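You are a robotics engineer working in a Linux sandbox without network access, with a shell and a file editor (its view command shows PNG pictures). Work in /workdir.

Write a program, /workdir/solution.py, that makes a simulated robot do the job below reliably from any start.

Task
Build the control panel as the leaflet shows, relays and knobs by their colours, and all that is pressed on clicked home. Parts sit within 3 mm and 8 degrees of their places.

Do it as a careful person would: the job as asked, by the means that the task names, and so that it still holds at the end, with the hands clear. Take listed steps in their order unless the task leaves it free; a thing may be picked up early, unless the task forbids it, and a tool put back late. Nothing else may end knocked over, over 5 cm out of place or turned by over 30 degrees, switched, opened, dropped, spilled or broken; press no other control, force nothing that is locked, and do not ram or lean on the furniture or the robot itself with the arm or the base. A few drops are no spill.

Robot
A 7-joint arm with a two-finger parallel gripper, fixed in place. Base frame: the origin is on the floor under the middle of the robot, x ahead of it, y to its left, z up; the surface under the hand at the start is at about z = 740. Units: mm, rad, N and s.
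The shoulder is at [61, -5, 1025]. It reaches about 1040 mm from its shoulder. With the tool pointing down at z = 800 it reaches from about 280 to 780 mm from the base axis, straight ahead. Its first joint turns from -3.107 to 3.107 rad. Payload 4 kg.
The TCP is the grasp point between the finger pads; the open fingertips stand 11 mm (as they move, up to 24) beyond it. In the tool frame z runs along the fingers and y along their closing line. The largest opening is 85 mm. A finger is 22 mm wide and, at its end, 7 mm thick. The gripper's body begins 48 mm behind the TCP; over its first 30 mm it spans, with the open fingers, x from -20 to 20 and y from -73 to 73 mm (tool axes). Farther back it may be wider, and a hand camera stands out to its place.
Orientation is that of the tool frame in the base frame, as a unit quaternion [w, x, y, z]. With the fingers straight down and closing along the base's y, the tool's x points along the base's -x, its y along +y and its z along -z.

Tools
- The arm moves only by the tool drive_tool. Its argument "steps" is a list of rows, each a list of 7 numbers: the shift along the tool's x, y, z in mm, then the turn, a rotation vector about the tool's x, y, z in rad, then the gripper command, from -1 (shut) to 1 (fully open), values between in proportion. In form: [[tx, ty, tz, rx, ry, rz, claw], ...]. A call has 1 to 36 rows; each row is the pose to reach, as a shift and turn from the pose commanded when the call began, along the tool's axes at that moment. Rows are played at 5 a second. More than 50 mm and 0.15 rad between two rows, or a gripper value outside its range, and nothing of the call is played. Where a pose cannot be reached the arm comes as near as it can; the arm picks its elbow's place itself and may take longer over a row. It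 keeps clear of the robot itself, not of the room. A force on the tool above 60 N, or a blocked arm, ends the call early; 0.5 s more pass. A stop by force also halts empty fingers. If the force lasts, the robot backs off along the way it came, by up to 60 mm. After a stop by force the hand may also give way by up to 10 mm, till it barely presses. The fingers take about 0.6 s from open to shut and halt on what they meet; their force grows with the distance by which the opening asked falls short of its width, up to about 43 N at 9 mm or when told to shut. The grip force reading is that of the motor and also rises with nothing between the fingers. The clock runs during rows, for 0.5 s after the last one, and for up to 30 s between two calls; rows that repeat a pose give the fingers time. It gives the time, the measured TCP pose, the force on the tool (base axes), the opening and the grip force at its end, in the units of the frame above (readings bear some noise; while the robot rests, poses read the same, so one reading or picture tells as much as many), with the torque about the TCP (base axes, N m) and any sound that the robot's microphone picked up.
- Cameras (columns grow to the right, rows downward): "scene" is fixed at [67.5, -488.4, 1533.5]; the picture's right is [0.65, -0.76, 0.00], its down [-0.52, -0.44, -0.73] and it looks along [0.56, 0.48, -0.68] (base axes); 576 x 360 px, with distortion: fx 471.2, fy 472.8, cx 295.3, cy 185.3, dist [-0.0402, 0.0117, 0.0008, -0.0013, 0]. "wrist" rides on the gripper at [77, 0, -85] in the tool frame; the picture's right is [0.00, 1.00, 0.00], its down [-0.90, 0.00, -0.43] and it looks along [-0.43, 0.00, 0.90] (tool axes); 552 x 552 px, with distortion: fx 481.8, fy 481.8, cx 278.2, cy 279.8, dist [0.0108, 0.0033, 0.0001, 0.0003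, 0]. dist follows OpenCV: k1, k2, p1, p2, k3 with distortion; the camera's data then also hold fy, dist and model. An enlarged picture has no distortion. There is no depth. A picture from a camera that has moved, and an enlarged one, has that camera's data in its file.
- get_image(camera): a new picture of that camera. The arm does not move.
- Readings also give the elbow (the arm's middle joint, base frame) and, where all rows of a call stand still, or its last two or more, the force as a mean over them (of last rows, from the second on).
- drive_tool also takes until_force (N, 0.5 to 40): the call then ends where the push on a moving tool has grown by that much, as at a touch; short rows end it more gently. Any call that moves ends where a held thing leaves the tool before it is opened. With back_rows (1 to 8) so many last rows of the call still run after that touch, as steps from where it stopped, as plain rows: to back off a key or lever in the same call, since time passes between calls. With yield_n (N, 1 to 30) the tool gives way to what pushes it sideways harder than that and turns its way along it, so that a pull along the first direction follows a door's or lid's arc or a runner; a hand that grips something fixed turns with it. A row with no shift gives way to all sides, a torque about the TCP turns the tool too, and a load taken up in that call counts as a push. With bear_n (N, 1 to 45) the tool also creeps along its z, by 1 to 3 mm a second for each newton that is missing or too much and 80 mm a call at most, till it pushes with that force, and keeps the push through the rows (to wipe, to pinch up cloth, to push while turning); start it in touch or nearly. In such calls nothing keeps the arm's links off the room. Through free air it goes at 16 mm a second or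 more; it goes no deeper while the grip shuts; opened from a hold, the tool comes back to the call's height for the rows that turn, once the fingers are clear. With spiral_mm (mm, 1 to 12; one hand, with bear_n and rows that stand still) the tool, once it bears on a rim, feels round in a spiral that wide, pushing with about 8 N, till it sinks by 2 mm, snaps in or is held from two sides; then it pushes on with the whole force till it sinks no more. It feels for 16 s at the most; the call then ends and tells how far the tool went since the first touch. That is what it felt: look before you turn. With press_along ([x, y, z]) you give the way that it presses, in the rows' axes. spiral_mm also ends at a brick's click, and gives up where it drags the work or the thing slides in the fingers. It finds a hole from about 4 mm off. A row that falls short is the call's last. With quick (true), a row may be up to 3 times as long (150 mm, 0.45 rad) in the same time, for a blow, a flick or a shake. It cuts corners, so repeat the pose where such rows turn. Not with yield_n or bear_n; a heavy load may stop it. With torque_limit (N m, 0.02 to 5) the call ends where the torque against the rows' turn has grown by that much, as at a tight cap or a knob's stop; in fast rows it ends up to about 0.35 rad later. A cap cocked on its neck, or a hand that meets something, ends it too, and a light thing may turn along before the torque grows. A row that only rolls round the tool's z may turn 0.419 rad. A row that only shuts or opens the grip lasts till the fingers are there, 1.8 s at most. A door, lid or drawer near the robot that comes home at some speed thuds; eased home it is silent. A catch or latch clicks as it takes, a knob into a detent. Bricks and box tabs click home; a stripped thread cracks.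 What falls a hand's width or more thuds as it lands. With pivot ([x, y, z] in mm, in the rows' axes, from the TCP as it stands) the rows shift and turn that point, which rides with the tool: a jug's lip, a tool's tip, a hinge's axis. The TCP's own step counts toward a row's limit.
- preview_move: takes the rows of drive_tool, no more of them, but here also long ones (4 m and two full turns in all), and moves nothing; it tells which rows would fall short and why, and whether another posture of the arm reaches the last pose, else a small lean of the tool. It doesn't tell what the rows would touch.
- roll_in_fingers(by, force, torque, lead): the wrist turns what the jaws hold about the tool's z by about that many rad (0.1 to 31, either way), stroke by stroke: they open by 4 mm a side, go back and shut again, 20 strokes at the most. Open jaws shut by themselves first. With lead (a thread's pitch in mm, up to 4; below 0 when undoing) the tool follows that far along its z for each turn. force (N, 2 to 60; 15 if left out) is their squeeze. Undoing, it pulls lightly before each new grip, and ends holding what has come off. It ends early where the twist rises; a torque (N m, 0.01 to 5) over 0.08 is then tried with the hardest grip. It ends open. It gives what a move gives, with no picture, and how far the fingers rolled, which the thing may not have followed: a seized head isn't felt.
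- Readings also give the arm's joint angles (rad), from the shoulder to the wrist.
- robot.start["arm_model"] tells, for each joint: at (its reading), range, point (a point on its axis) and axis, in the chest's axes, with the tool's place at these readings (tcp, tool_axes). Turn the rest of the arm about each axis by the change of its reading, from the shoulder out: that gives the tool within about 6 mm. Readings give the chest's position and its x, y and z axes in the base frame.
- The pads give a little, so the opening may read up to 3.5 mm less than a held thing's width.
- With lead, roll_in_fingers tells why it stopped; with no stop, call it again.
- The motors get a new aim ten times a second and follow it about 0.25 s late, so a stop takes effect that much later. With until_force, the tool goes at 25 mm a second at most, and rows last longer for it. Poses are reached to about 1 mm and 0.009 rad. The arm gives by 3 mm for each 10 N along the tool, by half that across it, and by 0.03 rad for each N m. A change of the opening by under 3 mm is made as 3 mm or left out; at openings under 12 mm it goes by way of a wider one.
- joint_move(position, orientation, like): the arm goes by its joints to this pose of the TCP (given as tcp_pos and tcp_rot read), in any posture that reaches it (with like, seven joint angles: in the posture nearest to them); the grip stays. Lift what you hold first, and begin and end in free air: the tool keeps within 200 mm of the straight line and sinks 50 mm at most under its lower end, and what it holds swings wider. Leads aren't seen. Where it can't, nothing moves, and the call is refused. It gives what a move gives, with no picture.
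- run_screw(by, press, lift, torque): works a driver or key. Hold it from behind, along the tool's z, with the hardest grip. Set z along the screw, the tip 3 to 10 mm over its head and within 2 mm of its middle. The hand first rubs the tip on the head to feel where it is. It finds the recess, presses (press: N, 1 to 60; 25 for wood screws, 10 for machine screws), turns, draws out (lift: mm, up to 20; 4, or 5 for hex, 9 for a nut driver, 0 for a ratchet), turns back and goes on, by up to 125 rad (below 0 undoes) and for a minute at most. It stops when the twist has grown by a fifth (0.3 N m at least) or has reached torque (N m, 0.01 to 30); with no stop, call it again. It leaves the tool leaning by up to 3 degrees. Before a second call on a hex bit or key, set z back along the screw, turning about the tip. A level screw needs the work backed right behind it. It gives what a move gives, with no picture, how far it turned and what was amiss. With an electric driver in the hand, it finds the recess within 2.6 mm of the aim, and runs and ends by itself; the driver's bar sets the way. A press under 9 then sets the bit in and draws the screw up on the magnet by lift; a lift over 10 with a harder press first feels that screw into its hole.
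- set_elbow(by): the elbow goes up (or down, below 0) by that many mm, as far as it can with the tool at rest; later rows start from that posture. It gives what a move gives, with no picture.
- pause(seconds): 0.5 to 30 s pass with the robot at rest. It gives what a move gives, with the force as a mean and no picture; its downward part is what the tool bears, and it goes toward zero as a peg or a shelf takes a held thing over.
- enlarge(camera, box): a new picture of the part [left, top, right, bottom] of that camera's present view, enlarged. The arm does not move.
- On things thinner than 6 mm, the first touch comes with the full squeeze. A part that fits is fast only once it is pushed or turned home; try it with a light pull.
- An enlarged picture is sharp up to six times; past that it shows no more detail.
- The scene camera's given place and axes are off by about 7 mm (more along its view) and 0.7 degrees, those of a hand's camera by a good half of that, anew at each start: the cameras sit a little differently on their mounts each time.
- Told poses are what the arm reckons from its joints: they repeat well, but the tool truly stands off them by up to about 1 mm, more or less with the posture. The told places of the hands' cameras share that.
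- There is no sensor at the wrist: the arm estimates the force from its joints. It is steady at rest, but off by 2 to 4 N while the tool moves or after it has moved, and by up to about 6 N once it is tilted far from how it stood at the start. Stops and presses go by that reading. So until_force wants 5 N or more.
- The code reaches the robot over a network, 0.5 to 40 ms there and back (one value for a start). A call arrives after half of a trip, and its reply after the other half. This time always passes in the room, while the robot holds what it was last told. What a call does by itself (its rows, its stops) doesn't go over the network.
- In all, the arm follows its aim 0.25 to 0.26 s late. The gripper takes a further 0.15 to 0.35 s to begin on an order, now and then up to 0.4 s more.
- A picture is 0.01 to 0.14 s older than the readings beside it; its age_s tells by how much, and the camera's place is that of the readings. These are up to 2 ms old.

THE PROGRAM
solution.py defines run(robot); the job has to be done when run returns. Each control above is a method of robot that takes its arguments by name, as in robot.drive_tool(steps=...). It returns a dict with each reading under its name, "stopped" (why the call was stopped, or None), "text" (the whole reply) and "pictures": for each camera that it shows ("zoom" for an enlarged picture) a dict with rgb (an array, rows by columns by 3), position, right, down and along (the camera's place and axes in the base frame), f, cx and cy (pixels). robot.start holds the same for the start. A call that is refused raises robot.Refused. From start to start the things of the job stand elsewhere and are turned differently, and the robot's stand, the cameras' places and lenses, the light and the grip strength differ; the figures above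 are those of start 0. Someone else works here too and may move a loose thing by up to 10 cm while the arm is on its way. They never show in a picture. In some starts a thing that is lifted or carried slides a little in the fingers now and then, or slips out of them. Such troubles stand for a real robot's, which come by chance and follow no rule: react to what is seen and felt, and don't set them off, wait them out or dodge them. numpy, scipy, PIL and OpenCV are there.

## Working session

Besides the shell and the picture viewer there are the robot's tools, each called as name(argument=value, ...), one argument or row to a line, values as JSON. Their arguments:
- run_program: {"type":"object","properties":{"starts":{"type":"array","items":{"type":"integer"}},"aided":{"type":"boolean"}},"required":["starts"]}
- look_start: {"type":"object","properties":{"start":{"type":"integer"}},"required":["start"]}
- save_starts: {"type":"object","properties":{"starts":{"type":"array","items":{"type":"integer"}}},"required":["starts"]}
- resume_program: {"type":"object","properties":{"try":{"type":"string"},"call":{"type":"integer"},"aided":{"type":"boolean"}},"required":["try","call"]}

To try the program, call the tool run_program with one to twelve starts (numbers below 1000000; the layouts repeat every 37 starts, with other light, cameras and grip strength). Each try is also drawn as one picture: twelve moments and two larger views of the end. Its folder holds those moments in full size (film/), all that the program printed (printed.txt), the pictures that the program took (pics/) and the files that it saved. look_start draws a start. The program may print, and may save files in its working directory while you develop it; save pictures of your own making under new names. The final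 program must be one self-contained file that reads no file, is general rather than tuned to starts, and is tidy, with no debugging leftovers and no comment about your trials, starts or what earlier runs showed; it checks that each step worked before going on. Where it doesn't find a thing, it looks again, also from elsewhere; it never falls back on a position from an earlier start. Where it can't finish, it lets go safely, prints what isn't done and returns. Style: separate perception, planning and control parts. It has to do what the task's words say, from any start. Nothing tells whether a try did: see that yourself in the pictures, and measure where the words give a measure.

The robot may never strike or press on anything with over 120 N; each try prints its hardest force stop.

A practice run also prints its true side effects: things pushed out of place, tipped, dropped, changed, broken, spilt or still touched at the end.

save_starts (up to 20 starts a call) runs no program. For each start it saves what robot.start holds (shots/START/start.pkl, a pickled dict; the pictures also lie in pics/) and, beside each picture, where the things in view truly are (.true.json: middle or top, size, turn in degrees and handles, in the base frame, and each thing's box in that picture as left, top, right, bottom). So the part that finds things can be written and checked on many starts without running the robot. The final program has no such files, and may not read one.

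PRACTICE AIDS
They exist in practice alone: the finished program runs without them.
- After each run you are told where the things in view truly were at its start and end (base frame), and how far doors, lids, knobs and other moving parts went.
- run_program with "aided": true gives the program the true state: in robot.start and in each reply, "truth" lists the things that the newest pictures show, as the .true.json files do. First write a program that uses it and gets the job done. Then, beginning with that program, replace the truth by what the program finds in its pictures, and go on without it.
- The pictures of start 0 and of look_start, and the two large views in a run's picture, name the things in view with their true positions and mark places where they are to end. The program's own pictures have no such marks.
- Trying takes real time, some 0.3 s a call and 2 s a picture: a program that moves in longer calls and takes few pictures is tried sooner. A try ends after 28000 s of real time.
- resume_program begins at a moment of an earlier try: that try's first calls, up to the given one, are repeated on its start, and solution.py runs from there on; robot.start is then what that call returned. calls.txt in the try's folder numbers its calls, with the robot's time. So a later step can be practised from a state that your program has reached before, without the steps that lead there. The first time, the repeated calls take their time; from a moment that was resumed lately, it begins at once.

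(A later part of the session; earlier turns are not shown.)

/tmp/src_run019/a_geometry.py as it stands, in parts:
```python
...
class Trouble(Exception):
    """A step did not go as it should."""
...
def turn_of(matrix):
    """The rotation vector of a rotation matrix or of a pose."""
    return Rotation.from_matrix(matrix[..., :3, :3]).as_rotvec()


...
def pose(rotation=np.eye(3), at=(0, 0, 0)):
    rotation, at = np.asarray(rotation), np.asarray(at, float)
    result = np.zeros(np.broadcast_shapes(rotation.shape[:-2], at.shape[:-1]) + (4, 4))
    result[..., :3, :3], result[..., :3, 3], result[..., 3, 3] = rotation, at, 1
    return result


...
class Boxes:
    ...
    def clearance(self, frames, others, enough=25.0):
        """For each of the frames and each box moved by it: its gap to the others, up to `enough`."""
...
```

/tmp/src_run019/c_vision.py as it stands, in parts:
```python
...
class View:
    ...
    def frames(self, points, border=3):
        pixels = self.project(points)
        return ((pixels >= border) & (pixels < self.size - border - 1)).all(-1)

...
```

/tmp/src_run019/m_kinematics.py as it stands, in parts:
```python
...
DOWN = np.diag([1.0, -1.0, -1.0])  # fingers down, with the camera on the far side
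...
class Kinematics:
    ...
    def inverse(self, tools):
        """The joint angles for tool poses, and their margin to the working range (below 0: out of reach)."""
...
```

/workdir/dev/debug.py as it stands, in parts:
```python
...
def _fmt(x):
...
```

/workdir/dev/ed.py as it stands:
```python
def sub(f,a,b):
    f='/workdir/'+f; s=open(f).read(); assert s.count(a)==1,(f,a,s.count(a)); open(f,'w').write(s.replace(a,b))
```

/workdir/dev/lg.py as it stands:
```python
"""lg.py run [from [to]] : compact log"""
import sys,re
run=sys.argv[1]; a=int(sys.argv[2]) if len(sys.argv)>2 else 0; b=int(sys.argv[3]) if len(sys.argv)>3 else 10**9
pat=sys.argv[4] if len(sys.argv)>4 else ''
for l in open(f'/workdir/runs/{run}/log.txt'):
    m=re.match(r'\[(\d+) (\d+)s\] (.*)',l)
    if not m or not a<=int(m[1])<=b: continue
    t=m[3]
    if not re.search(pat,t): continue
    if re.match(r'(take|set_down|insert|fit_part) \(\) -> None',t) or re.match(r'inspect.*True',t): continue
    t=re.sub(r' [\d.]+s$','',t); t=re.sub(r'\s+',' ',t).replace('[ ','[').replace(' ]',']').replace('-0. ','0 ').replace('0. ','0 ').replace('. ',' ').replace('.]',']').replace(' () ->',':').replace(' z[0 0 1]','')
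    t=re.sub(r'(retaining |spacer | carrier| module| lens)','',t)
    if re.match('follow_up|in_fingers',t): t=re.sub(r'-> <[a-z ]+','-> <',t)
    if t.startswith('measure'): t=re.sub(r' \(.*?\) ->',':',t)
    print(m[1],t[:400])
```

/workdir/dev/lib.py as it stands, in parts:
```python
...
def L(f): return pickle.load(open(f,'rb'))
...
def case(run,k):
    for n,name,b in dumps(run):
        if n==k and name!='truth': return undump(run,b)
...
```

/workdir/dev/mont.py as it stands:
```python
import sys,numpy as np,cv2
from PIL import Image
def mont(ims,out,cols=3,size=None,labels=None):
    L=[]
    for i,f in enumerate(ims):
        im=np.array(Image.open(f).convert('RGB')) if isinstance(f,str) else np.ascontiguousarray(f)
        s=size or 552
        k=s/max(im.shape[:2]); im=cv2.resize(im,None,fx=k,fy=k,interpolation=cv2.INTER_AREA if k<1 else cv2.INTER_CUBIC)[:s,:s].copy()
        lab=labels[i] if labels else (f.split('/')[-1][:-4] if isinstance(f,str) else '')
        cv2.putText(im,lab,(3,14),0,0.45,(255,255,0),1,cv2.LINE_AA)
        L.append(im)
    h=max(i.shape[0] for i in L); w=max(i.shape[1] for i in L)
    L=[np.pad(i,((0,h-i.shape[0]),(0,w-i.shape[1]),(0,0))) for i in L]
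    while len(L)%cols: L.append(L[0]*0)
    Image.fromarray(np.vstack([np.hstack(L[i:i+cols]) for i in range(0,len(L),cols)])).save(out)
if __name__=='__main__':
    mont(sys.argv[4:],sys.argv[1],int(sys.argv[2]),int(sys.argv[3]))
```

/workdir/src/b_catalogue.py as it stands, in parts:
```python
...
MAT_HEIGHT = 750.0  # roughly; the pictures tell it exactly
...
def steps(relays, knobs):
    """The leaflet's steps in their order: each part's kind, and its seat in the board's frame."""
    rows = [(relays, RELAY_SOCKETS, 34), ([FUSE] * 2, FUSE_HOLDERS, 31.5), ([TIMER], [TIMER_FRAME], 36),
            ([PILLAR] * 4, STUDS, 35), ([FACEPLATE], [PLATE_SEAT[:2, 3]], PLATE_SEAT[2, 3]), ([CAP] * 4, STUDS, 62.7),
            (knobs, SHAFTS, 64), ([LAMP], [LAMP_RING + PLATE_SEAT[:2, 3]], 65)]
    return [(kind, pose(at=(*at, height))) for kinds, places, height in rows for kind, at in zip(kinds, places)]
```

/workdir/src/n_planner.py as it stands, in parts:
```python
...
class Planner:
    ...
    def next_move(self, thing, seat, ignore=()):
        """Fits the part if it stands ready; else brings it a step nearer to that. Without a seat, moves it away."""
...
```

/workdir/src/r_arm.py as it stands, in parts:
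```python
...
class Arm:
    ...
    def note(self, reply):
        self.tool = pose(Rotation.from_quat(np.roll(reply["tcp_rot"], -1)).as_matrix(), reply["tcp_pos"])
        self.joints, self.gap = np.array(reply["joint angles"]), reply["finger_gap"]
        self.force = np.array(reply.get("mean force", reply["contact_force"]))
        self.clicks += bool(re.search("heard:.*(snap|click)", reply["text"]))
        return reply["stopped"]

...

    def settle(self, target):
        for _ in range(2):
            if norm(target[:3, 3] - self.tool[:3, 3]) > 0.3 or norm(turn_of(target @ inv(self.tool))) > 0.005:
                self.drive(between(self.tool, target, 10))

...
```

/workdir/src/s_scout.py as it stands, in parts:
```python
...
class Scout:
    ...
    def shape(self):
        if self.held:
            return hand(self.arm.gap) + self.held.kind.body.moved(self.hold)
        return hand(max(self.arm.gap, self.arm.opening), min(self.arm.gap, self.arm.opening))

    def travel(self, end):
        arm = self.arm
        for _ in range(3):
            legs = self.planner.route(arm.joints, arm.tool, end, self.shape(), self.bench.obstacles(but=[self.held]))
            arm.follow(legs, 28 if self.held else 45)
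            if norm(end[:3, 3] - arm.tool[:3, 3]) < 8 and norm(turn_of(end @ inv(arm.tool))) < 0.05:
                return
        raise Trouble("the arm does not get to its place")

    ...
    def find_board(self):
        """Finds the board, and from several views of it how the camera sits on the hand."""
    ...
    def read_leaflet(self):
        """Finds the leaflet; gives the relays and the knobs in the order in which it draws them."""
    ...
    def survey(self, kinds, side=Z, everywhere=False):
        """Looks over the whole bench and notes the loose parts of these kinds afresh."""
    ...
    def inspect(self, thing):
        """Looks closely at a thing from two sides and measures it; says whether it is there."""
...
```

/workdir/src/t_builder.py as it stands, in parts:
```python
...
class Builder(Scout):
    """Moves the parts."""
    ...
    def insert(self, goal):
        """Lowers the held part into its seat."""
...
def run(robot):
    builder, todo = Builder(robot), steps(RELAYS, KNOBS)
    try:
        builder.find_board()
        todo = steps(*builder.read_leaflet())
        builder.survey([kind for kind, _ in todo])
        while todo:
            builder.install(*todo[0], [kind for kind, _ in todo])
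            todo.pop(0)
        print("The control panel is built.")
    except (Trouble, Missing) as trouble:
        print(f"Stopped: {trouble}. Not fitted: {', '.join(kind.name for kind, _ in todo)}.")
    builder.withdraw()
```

View /workdir/runs/022_start12/film.png

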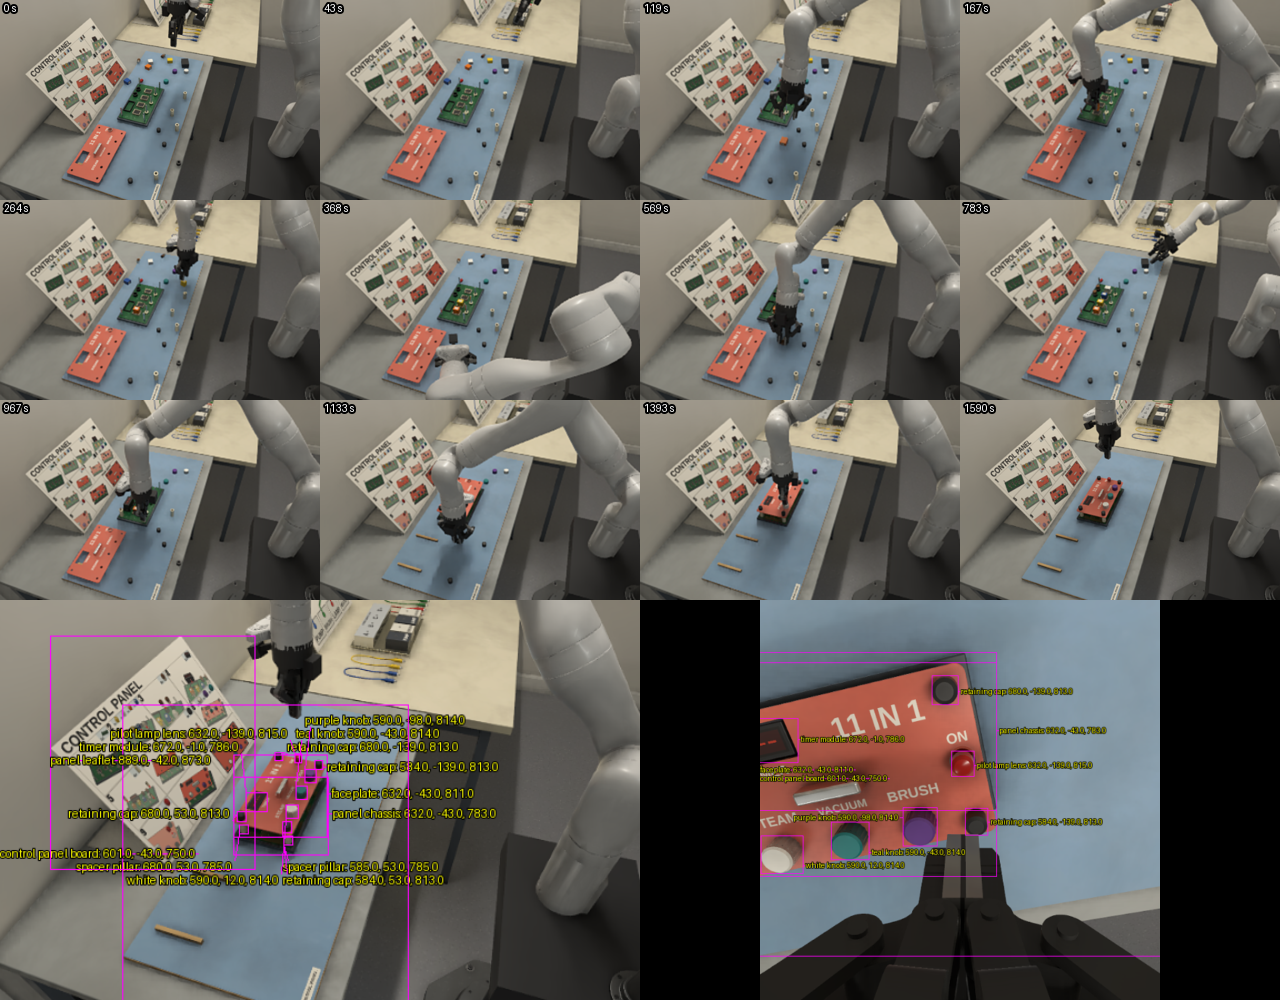

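run_program(
  starts=[18,19,20,21,22,23,24,25,26],
)

```text
start 18: the program ran to its end; ended at 1229 s after 819 calls; force stops 0; side effects: none; picture: runs/023_start18/film.png
truly, at the start (base frame, mm): spacer pillar middle [349.0, -42.0, 767.0], turned 161.0 degrees; spacer pillar middle [365.0, 321.0, 767.0], turned 146.0 degrees; spacer pillar middle [273.0, 188.0, 757.0], turned 161.0 degrees; spacer pillar middle [320.0, 179.0, 767.0], turned 16.0 degrees; faceplate middle [543.0, 279.0, 769.0], turned -90.0 degrees; blue relay middle [473.0, -194.0, 759.0], turned 113.0 degrees; orange relay middle [561.0, -219.0, 763.0], turned -90.0 degrees; white relay middle [576.0, -260.0, 759.0], turned -21.0 degrees; yellow relay middle [463.0, -318.0, 759.0], turned 61.0 degrees; fuse carrier middle [330.0, -73.0, 758.0], turned 177.0 degrees; fuse carrier middle [422.0, -330.0, 758.0], turned 76.0 degrees; timer module middle [377.0, -288.0, 762.0], turned -112.0 degrees; retaining cap middle [390.0, 78.0, 757.0], turned 66.0 degrees; retaining cap middle [575.0, 71.0, 757.0], turned -61.0 degrees; retaining cap middle [298.0, 50.0, 757.0], turned -86.0 degrees; retaining cap middle [394.0, 200.0, 757.0], turned 100.0 degrees
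truly, at the end (base frame, mm): spacer pillar middle [434.0, 103.0, 785.0], turned -169.0 degrees; spacer pillar middle [529.0, 103.0, 785.0], turned 104.0 degrees; spacer pillar middle [435.0, -88.0, 785.0], turned 101.0 degrees; faceplate middle [482.0, 8.0, 811.0], turned -90.0 degrees; timer module middle [522.0, 49.0, 786.0], turned -90.0 degrees; retaining cap middle [434.0, 103.0, 813.0], turned 80.0 degrees; retaining cap middle [434.0, -89.0, 813.0], turned -76.0 degrees; retaining cap middle [530.0, 103.0, 813.0], turned -85.0 degrees; retaining cap middle [530.0, -89.0, 813.0], turned 55.0 degrees; teal knob middle [440.0, 7.0, 814.0], turned -15.0 degrees; purple knob middle [440.0, -48.0, 814.0], turned -90.0 degrees; white knob middle [440.0, 62.0, 814.0], turned -75.0 degrees; pilot lamp lens middle [482.0, -88.0, 815.0], turned -12.0 degrees; panel chassis middle [482.0, 7.0, 783.0], turned -90.0 degrees; control panel board middle [451.0, 7.0, 750.0], turned -90.0 degrees; panel leaflet middle [748.0, -30.0, 873.0], turned -89.0 degrees
The control panel is built.
cpu 58

start 19: the program ran to its end; ended at 1280 s after 871 calls; force stops 0; side effects: none; picture: runs/023_start19/film.png
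truly, at the start (base frame, mm): spacer pillar middle [407.0, 188.0, 767.0], turned -180.0 degrees; spacer pillar middle [368.0, 308.0, 767.0], turned 115.0 degrees; spacer pillar middle [442.0, 283.0, 767.0], turned -68.0 degrees; spacer pillar middle [324.0, 220.0, 757.0], turned 5.0 degrees; faceplate middle [593.0, 379.0, 769.0], turned -90.0 degrees; blue relay middle [492.0, -66.0, 759.0], turned 52.0 degrees; orange relay middle [614.0, -191.0, 759.0], turned -68.0 degrees; white relay middle [514.0, -221.0, 759.0], turned 30.0 degrees; yellow relay middle [649.0, -240.0, 759.0], turned 39.0 degrees; fuse carrier middle [656.0, 113.0, 758.0], turned 67.0 degrees; fuse carrier middle [472.0, -234.0, 758.0], turned 123.0 degrees; timer module middle [556.0, -175.0, 762.0], turned -10.0 degrees; retaining cap middle [388.0, 234.0, 757.0], turned -87.0 degrees; retaining cap middle [623.0, 195.0, 757.0], turned -179.0 degrees; retaining cap middle [475.0, 459.0, 757.0], turned -7.0 degrees; retaining cap middle [348.0, 499.0, 757.0], turned -83.0 degrees
truly, at the end (base frame, mm): spacer pillar middle [484.0, 12.0, 785.0], turned 152.0 degrees; spacer pillar middle [580.0, 203.0, 785.0], turned 73.0 degrees; spacer pillar middle [484.0, 203.0, 785.0], turned -8.0 degrees; faceplate middle [532.0, 108.0, 811.0], turned -90.0 degrees; timer module middle [572.0, 150.0, 786.0], turned -90.0 degrees; retaining cap middle [484.0, 12.0, 813.0], turned -116.0 degrees; retaining cap middle [580.0, 12.0, 813.0], turned 162.0 degrees; retaining cap middle [580.0, 204.0, 813.0], turned -22.0 degrees; retaining cap middle [484.0, 204.0, 813.0], turned -113.0 degrees; teal knob middle [490.0, 108.0, 814.0], turned 130.0 degrees; purple knob middle [490.0, 53.0, 814.0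], turned -17.0 degrees; white knob middle [490.0, 163.0, 814.0], turned 136.0 degrees; pilot lamp lens middle [532.0, 12.0, 815.0], turned -101.0 degrees; panel chassis middle [532.0, 108.0, 783.0], turned -90.0 degrees; control panel board middle [501.0, 107.0, 750.0], turned -90.0 degrees; panel leaflet middle [795.0, 124.0, 873.0], turned -90.0 degrees
fuse carrier: stopped in row 4: the held thing left the tool; the commanded pose is now the measured one; trying again
spacer pillar: the spacer pillar does not go into its seat; trying again
white knob: the white knob has moved; trying again
The control panel is built.
cpu 55

start 20: the program ran to its end; ended at 1239 s after 827 calls; force stops 0; side effects: none; picture: runs/023_start20/film.png
truly, at the start (base frame, mm): spacer pillar middle [437.0, 192.0, 767.0], turned 67.0 degrees; spacer pillar middle [377.0, 388.0, 767.0], turned 64.0 degrees; spacer pillar middle [661.0, 100.0, 767.0], turned 109.0 degrees; spacer pillar middle [637.0, 138.0, 767.0], turned 40.0 degrees; faceplate middle [593.0, 329.0, 769.0], turned -90.0 degrees; blue relay middle [640.0, -95.0, 759.0], turned -38.0 degrees; orange relay middle [506.0, -181.0, 759.0], turned 68.0 degrees; white relay middle [597.0, -217.0, 759.0], turned 8.0 degrees; yellow relay middle [638.0, -249.0, 759.0], turned -85.0 degrees; fuse carrier middle [642.0, -22.0, 758.0], turned -173.0 degrees; fuse carrier middle [504.0, -313.0, 758.0], turned 150.0 degrees; timer module middle [499.0, -229.0, 762.0], turned -13.0 degrees; retaining cap middle [407.0, 153.0, 757.0], turned 139.0 degrees; retaining cap middle [443.0, 386.0, 757.0], turned -54.0 degrees; retaining cap middle [502.0, 379.0, 757.0], turned 3.0 degrees; retaining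 cap middle [371.0, 343.0, 757.0], turned -119.0 degrees
truly, at the end (base frame, mm): spacer pillar middle [579.0, 153.0, 785.0], turned 69.0 degrees; spacer pillar middle [484.0, 153.0, 785.0], turned 65.0 degrees; faceplate middle [532.0, 57.0, 811.0], turned -90.0 degrees; timer module middle [572.0, 99.0, 786.0], turned -90.0 degrees; retaining cap middle [580.0, 153.0, 813.0], turned 124.0 degrees; retaining cap middle [580.0, -39.0, 813.0], turned -99.0 degrees; retaining cap middle [484.0, -39.0, 813.0], turned -42.0 degrees; retaining cap middle [484.0, 153.0, 813.0], turned -148.0 degrees; teal knob middle [490.0, 57.0, 814.0], turned -17.0 degrees; purple knob middle [490.0, 2.0, 814.0], turned -16.0 degrees; white knob middle [490.0, 112.0, 814.0], turned 52.0 degrees; pilot lamp lens middle [532.0, -39.0, 815.0], turned -127.0 degrees; panel chassis middle [532.0, 57.0, 783.0], turned -90.0 degrees; control panel board middle [501.0, 57.0, 750.0], turned -90.0 degrees; panel leaflet middle [796.0, 37.0, 873.0], turned -89.0 degrees
blue relay: the blue relay has moved; trying again
The control panel is built.
cpu 60

start 21: the program ran to its end; ended at 1 s after 1 calls; force stops 0; side effects: none; picture: runs/023_start21/film.png
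truly, at the start (base frame, mm): spacer pillar middle [435.0, 21.0, 767.0], turned -92.0 degrees; spacer pillar middle [370.0, 130.0, 767.0], turned -46.0 degrees; spacer pillar middle [683.0, 90.0, 751.0], turned -57.0 degrees; spacer pillar middle [362.0, 339.0, 767.0], turned 117.0 degrees; faceplate middle [593.0, 279.0, 769.0], turned -90.0 degrees; blue relay middle [610.0, -135.0, 759.0], turned -11.0 degrees; orange relay middle [611.0, -219.0, 763.0], turned -90.0 degrees; white relay middle [631.0, -292.0, 759.0], turned 32.0 degrees; yellow relay middle [616.0, -347.0, 759.0], turned 70.0 degrees; fuse carrier middle [675.0, -125.0, 753.0], turned -21.0 degrees; fuse carrier middle [351.0, -273.0, 758.0], turned -19.0 degrees; timer module middle [461.0, -230.0, 762.0], turned -116.0 degrees; retaining cap middle [396.0, 66.0, 757.0], turned 59.0 degrees; retaining cap middle [304.0, 69.0, 749.0], turned 26.0 degrees; retaining cap middle [433.0, 429.0, 749.0], turned -119.0 degrees; retaining cap middle [362.0, 247.0, 757.0], turned -108.0 degrees
truly, at the end (base frame, mm): spacer pillar middle [435.0, 21.0, 767.0], turned -92.0 degrees; spacer pillar middle [370.0, 130.0, 767.0], turned -46.0 degrees; spacer pillar middle [683.0, 90.0, 751.0], turned -57.0 degrees; spacer pillar middle [362.0, 339.0, 767.0], turned 117.0 degrees; faceplate middle [593.0, 279.0, 769.0], turned -90.0 degrees; blue relay middle [610.0, -135.0, 759.0], turned -11.0 degrees; orange relay middle [611.0, -219.0, 763.0], turned -90.0 degrees; white relay middle [631.0, -292.0, 759.0], turned 32.0 degrees; yellow relay middle [616.0, -347.0, 759.0], turned 70.0 degrees; fuse carrier middle [675.0, -125.0, 753.0], turned -21.0 degrees; fuse carrier middle [351.0, -273.0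, 758.0], turned -19.0 degrees; timer module middle [461.0, -230.0, 762.0], turned -116.0 degrees; retaining cap middle [396.0, 66.0, 757.0], turned 59.0 degrees; retaining cap middle [304.0, 69.0, 749.0], turned 26.0 degrees; retaining cap middle [433.0, 429.0, 749.0], turned -119.0 degrees; retaining cap middle [362.0, 247.0, 757.0], turned -108.0 degrees
Stopped: there is no free way. Not fitted: blue relay, orange relay, white relay, yellow relay, fuse carrier, fuse carrier, timer module, spacer pillar, spacer pillar, spacer pillar, spacer pillar, faceplate, retaining cap, retaining cap, retaining cap, retaining cap, purple knob, teal knob, white knob, lamp lens.
cpu 0

start 22: the program ran to its end; ended at 1293 s after 878 calls; force stops 0; side effects: none; picture: runs/023_start22/film.png
truly, at the start (base frame, mm): spacer pillar middle [540.0, 164.0, 767.0], turned 9.0 degrees; spacer pillar middle [567.0, 194.0, 767.0], turned -2.0 degrees; spacer pillar middle [541.0, 388.0, 767.0], turned 0.0 degrees; spacer pillar middle [471.0, 370.0, 767.0], turned 58.0 degrees; faceplate middle [693.0, 279.0, 769.0], turned -90.0 degrees; blue relay middle [606.0, -155.0, 759.0], turned -56.0 degrees; orange relay middle [612.0, -254.0, 759.0], turned 3.0 degrees; white relay middle [646.0, -296.0, 759.0], turned 134.0 degrees; yellow relay middle [745.0, -314.0, 759.0], turned -84.0 degrees; fuse carrier middle [480.0, -75.0, 758.0], turned 176.0 degrees; fuse carrier middle [530.0, -333.0, 758.0], turned -179.0 degrees; timer module middle [655.0, -358.0, 762.0], turned 96.0 degrees; retaining cap middle [576.0, 144.0, 757.0], turned 141.0 degrees; retaining cap middle [473.0, 243.0, 757.0], turned 117.0 degrees; retaining cap middle [454.0, 111.0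, 757.0], turned -136.0 degrees; retaining cap middle [564.0, 255.0, 757.0], turned -5.0 degrees
truly, at the end (base frame, mm): spacer pillar middle [585.0, -89.0, 785.0], turned -6.0 degrees; spacer pillar middle [585.0, 103.0, 785.0], turned -14.0 degrees; spacer pillar middle [680.0, 103.0, 785.0], turned -43.0 degrees; faceplate middle [632.0, 7.0, 811.0], turned -90.0 degrees; timer module middle [672.0, 49.0, 786.0], turned -90.0 degrees; retaining cap middle [680.0, -89.0, 813.0], turned 52.0 degrees; retaining cap middle [584.0, -89.0, 813.0], turned 86.0 degrees; retaining cap middle [680.0, 103.0, 813.0], turned -136.0 degrees; retaining cap middle [584.0, 103.0, 813.0], turned -20.0 degrees; teal knob middle [590.0, 7.0, 814.0], turned -72.0 degrees; purple knob middle [590.0, -48.0, 814.0], turned -75.0 degrees; white knob middle [590.0, 62.0, 814.0], turned 11.0 degrees; pilot lamp lens middle [632.0, -89.0, 815.0], turned -121.0 degrees; panel chassis middle [632.0, 7.0, 783.0], turned -90.0 degrees; control panel board middle [601.0, 7.0, 750.0], turned -90.0 degrees; panel leaflet middle [896.0, 7.0, 873.0], turned -90.0 degrees
The control panel is built.
cpu 58

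start 23: the program ran to its end; ended at 1269 s after 853 calls; force stops 0; side effects: none; picture: runs/023_start23/film.png
truly, at the start (base frame, mm): spacer pillar middle [443.0, 209.0, 767.0], turned -152.0 degrees; spacer pillar middle [322.0, 251.0, 757.0], turned -20.0 degrees; spacer pillar middle [388.0, 295.0, 767.0], turned 43.0 degrees; spacer pillar middle [340.0, 189.0, 767.0], turned 152.0 degrees; faceplate middle [593.0, 329.0, 769.0], turned -90.0 degrees; blue relay middle [639.0, -75.0, 759.0], turned 162.0 degrees; orange relay middle [611.0, -169.0, 763.0], turned -90.0 degrees; white relay middle [611.0, -225.0, 763.0], turned -90.0 degrees; yellow relay middle [617.0, -262.0, 759.0], turned -85.0 degrees; fuse carrier middle [628.0, 125.0, 758.0], turned 58.0 degrees; fuse carrier middle [499.0, -266.0, 758.0], turned 32.0 degrees; timer module middle [555.0, -276.0, 762.0], turned 104.0 degrees; retaining cap middle [409.0, 202.0, 757.0], turned -123.0 degrees; retaining cap middle [497.0, 284.0, 757.0], turned -100.0 degrees; retaining cap middle [384.0, 479.0, 747.0], turned -175.0 degrees; retaining cap middle [678.0, 361.0, 747.0], turned -112.0 degrees
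truly, at the end (base frame, mm): spacer pillar middle [484.0, 153.0, 785.0], turned -37.0 degrees; spacer pillar middle [579.0, 153.0, 785.0], turned -1.0 degrees; spacer pillar middle [485.0, -39.0, 785.0], turned 106.0 degrees; faceplate middle [532.0, 57.0, 811.0], turned -90.0 degrees; timer module middle [572.0, 99.0, 786.0], turned -90.0 degrees; retaining cap middle [484.0, 153.0, 813.0], turned -124.0 degrees; retaining cap middle [484.0, -39.0, 813.0], turned -145.0 degrees; retaining cap middle [580.0, 153.0, 813.0], turned -120.0 degrees; retaining cap middle [580.0, -39.0, 813.0], turned -111.0 degrees; teal knob middle [490.0, 57.0, 814.0], turned 108.0 degrees; purple knob middle [490.0, 2.0, 814.0], turned -171.0 degrees; white knob middle [490.0, 112.0, 814.0], turned 95.0 degrees; pilot lamp lens middle [532.0, -39.0, 815.0], turned -124.0 degrees; panel chassis middle [532.0, 57.0, 783.0], turned -90.0 degrees; control panel board middle [501.0, 57.0, 750.0], turned -90.0 degrees; panel leaflet middle [786.0, 61.0, 873.0], turned -92.0 degrees
The control panel is built.
cpu 53

start 24: the program ran to its end; ended at 1 s after 1 calls; force stops 0; side effects: none; picture: runs/023_start24/film.png
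truly, at the start (base frame, mm): spacer pillar middle [414.0, 41.0, 767.0], turned 157.0 degrees; spacer pillar middle [380.0, 417.0, 767.0], turned 24.0 degrees; spacer pillar middle [549.0, 480.0, 747.0], turned 170.0 degrees; spacer pillar middle [374.0, 245.0, 767.0], turned -61.0 degrees; faceplate middle [593.0, 329.0, 769.0], turned -90.0 degrees; blue relay middle [495.0, -90.0, 759.0], turned 31.0 degrees; orange relay middle [611.0, -169.0, 763.0], turned -90.0 degrees; white relay middle [570.0, -234.0, 759.0], turned 26.0 degrees; yellow relay middle [588.0, -304.0, 759.0], turned -102.0 degrees; fuse carrier middle [613.0, -128.0, 758.0], turned 151.0 degrees; fuse carrier middle [413.0, -259.0, 758.0], turned -17.0 degrees; timer module middle [526.0, -183.0, 762.0], turned 90.0 degrees; retaining cap middle [443.0, 107.0, 757.0], turned -31.0 degrees; retaining cap middle [506.0, 293.0, 757.0], turned -165.0 degrees; retaining cap middle [306.0, 55.0, 747.0], turned 103.0 degrees; retaining cap middle [446.0, 394.0, 757.0], turned 93.0 degrees
truly, at the end (base frame, mm): spacer pillar middle [414.0, 41.0, 767.0], turned 157.0 degrees; spacer pillar middle [380.0, 417.0, 767.0], turned 24.0 degrees; spacer pillar middle [549.0, 480.0, 747.0], turned 170.0 degrees; spacer pillar middle [374.0, 245.0, 767.0], turned -61.0 degrees; faceplate middle [593.0, 329.0, 769.0], turned -90.0 degrees; blue relay middle [495.0, -90.0, 759.0], turned 31.0 degrees; orange relay middle [611.0, -169.0, 763.0], turned -90.0 degrees; white relay middle [570.0, -234.0, 759.0], turned 26.0 degrees; yellow relay middle [588.0, -304.0, 759.0], turned -102.0 degrees; fuse carrier middle [613.0, -128.0, 758.0], turned 151.0 degrees; fuse carrier middle [413.0, -259.0,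 758.0], turned -17.0 degrees; timer module middle [526.0, -183.0, 762.0], turned 90.0 degrees; retaining cap middle [443.0, 107.0, 757.0], turned -31.0 degrees; retaining cap middle [506.0, 293.0, 757.0], turned -165.0 degrees; retaining cap middle [306.0, 55.0, 747.0], turned 103.0 degrees; retaining cap middle [446.0, 394.0, 757.0], turned 93.0 degrees
Stopped: there is no free way. Not fitted: blue relay, orange relay, white relay, yellow relay, fuse carrier, fuse carrier, timer module, spacer pillar, spacer pillar, spacer pillar, spacer pillar, faceplate, retaining cap, retaining cap, retaining cap, retaining cap, purple knob, teal knob, white knob, lamp lens.
cpu 0

start 25: the program ran to its end; ended at 1401 s after 937 calls; force stops 0; side effects: none; picture: runs/023_start25/film.png
truly, at the start (base frame, mm): spacer pillar middle [455.0, 147.0, 767.0], turned 47.0 degrees; spacer pillar middle [375.0, 155.0, 757.0], turned -18.0 degrees; spacer pillar middle [496.0, 191.0, 767.0], turned -31.0 degrees; spacer pillar middle [421.0, 158.0, 767.0], turned 33.0 degrees; faceplate middle [643.0, 279.0, 769.0], turned -90.0 degrees; blue relay middle [643.0, -134.0, 759.0], turned -31.0 degrees; orange relay middle [652.0, -236.0, 759.0], turned 66.0 degrees; white relay middle [572.0, -253.0, 759.0], turned 80.0 degrees; yellow relay middle [688.0, -365.0, 759.0], turned 53.0 degrees; fuse carrier middle [370.0, -102.0, 748.0], turned 165.0 degrees; fuse carrier middle [589.0, -353.0, 758.0], turned 5.0 degrees; timer module middle [408.0, -210.0, 762.0], turned -2.0 degrees; retaining cap middle [449.0, 77.0, 757.0], turned 7.0 degrees; retaining cap middle [395.0, 240.0, 757.0], turned 82.0 degrees; retaining cap middle [454.0, 201.0,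 757.0], turned -115.0 degrees; retaining cap middle [496.0, 354.0, 757.0], turned -90.0 degrees
truly, at the end (base frame, mm): spacer pillar middle [535.0, 103.0, 785.0], turned 46.0 degrees; spacer pillar middle [630.0, 103.0, 785.0], turned -46.0 degrees; faceplate middle [583.0, 7.0, 811.0], turned -90.0 degrees; timer module middle [622.0, 49.0, 786.0], turned -90.0 degrees; retaining cap middle [534.0, 103.0, 813.0], turned 6.0 degrees; retaining cap middle [535.0, -89.0, 813.0], turned 49.0 degrees; retaining cap middle [631.0, -89.0, 813.0], turned -145.0 degrees; retaining cap middle [630.0, 103.0, 813.0], turned -120.0 degrees; teal knob middle [541.0, 7.0, 814.0], turned -123.0 degrees; purple knob middle [541.0, -48.0, 814.0], turned -106.0 degrees; white knob middle [540.0, 62.0, 814.0], turned 19.0 degrees; pilot lamp lens middle [583.0, -89.0, 815.0], turned -138.0 degrees; panel chassis middle [583.0, 7.0, 783.0], turned -90.0 degrees; control panel board middle [551.0, 7.0, 750.0], turned -90.0 degrees; panel leaflet middle [837.0, 18.0, 873.0], turned -91.0 degrees
fuse carrier: the fuse carrier has moved; trying again
The control panel is built.
cpu 61

start 26: the program ran to its end; ended at 763 s after 464 calls; force stops 0; side effects: none; picture: runs/023_start26/film.png
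truly, at the start (base frame, mm): spacer pillar middle [489.0, 159.0, 767.0], turned -126.0 degrees; spacer pillar middle [489.0, 572.0, 757.0], turned -17.0 degrees; spacer pillar middle [390.0, 177.0, 767.0], turned 10.0 degrees; spacer pillar middle [432.0, 573.0, 757.0], turned -89.0 degrees; faceplate middle [643.0, 429.0, 769.0], turned -90.0 degrees; blue relay middle [564.0, -17.0, 759.0], turned -44.0 degrees; orange relay middle [671.0, -78.0, 759.0], turned -179.0 degrees; white relay middle [637.0, -107.0, 759.0], turned -3.0 degrees; yellow relay middle [676.0, -167.0, 759.0], turned 156.0 degrees; fuse carrier middle [736.0, 118.0, 753.0], turned -7.0 degrees; fuse carrier middle [392.0, -78.0, 758.0], turned 118.0 degrees; timer module middle [523.0, -179.0, 762.0], turned 10.0 degrees; retaining cap middle [447.0, 239.0, 757.0], turned 155.0 degrees; retaining cap middle [423.0, 71.0, 757.0], turned -36.0 degrees; retaining cap middle [447.0, 361.0, 757.0], turned -20.0 degrees; retaining cap middle [408.0, 230.0, 757.0], turned -6.0 degrees
truly, at the end (base frame, mm): spacer pillar middle [489.0, 159.0, 767.0], turned -126.0 degrees; spacer pillar middle [489.0, 572.0, 757.0], turned -17.0 degrees; spacer pillar middle [390.0, 177.0, 767.0], turned 10.0 degrees; spacer pillar middle [432.0, 573.0, 757.0], turned -89.0 degrees; faceplate middle [643.0, 429.0, 769.0], turned -90.0 degrees; blue relay middle [577.0, 135.0, 784.0], turned -89.0 degrees; orange relay middle [577.0, 223.0, 784.0], turned -90.0 degrees; white relay middle [577.0, 91.0, 784.0], turned -90.0 degrees; yellow relay middle [577.0, 179.0, 784.0], turned -90.0 degrees; fuse carrier middle [736.0, 118.0, 753.0], turned -7.0 degrees; fuse carrier middle [623.0, 129.0, 782.0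], turned -84.0 degrees; timer module middle [523.0, -179.0, 762.0], turned 10.0 degrees; retaining cap middle [447.0, 239.0, 757.0], turned 155.0 degrees; retaining cap middle [423.0, 71.0, 757.0], turned -36.0 degrees; retaining cap middle [447.0, 361.0, 757.0], turned -20.0 degrees; retaining cap middle [408.0, 230.0, 757.0], turned -6.0 degrees
blue relay: stopped in row 14: the held thing left the tool; the commanded pose is now the measured one; trying again
Stopped: no fuse carrier is to be found. Not fitted: fuse carrier, timer module, spacer pillar, spacer pillar, spacer pillar, spacer pillar, faceplate, retaining cap, retaining cap, retaining cap, retaining cap, white knob, teal knob, purple knob, lamp lens.
cpu 85
```

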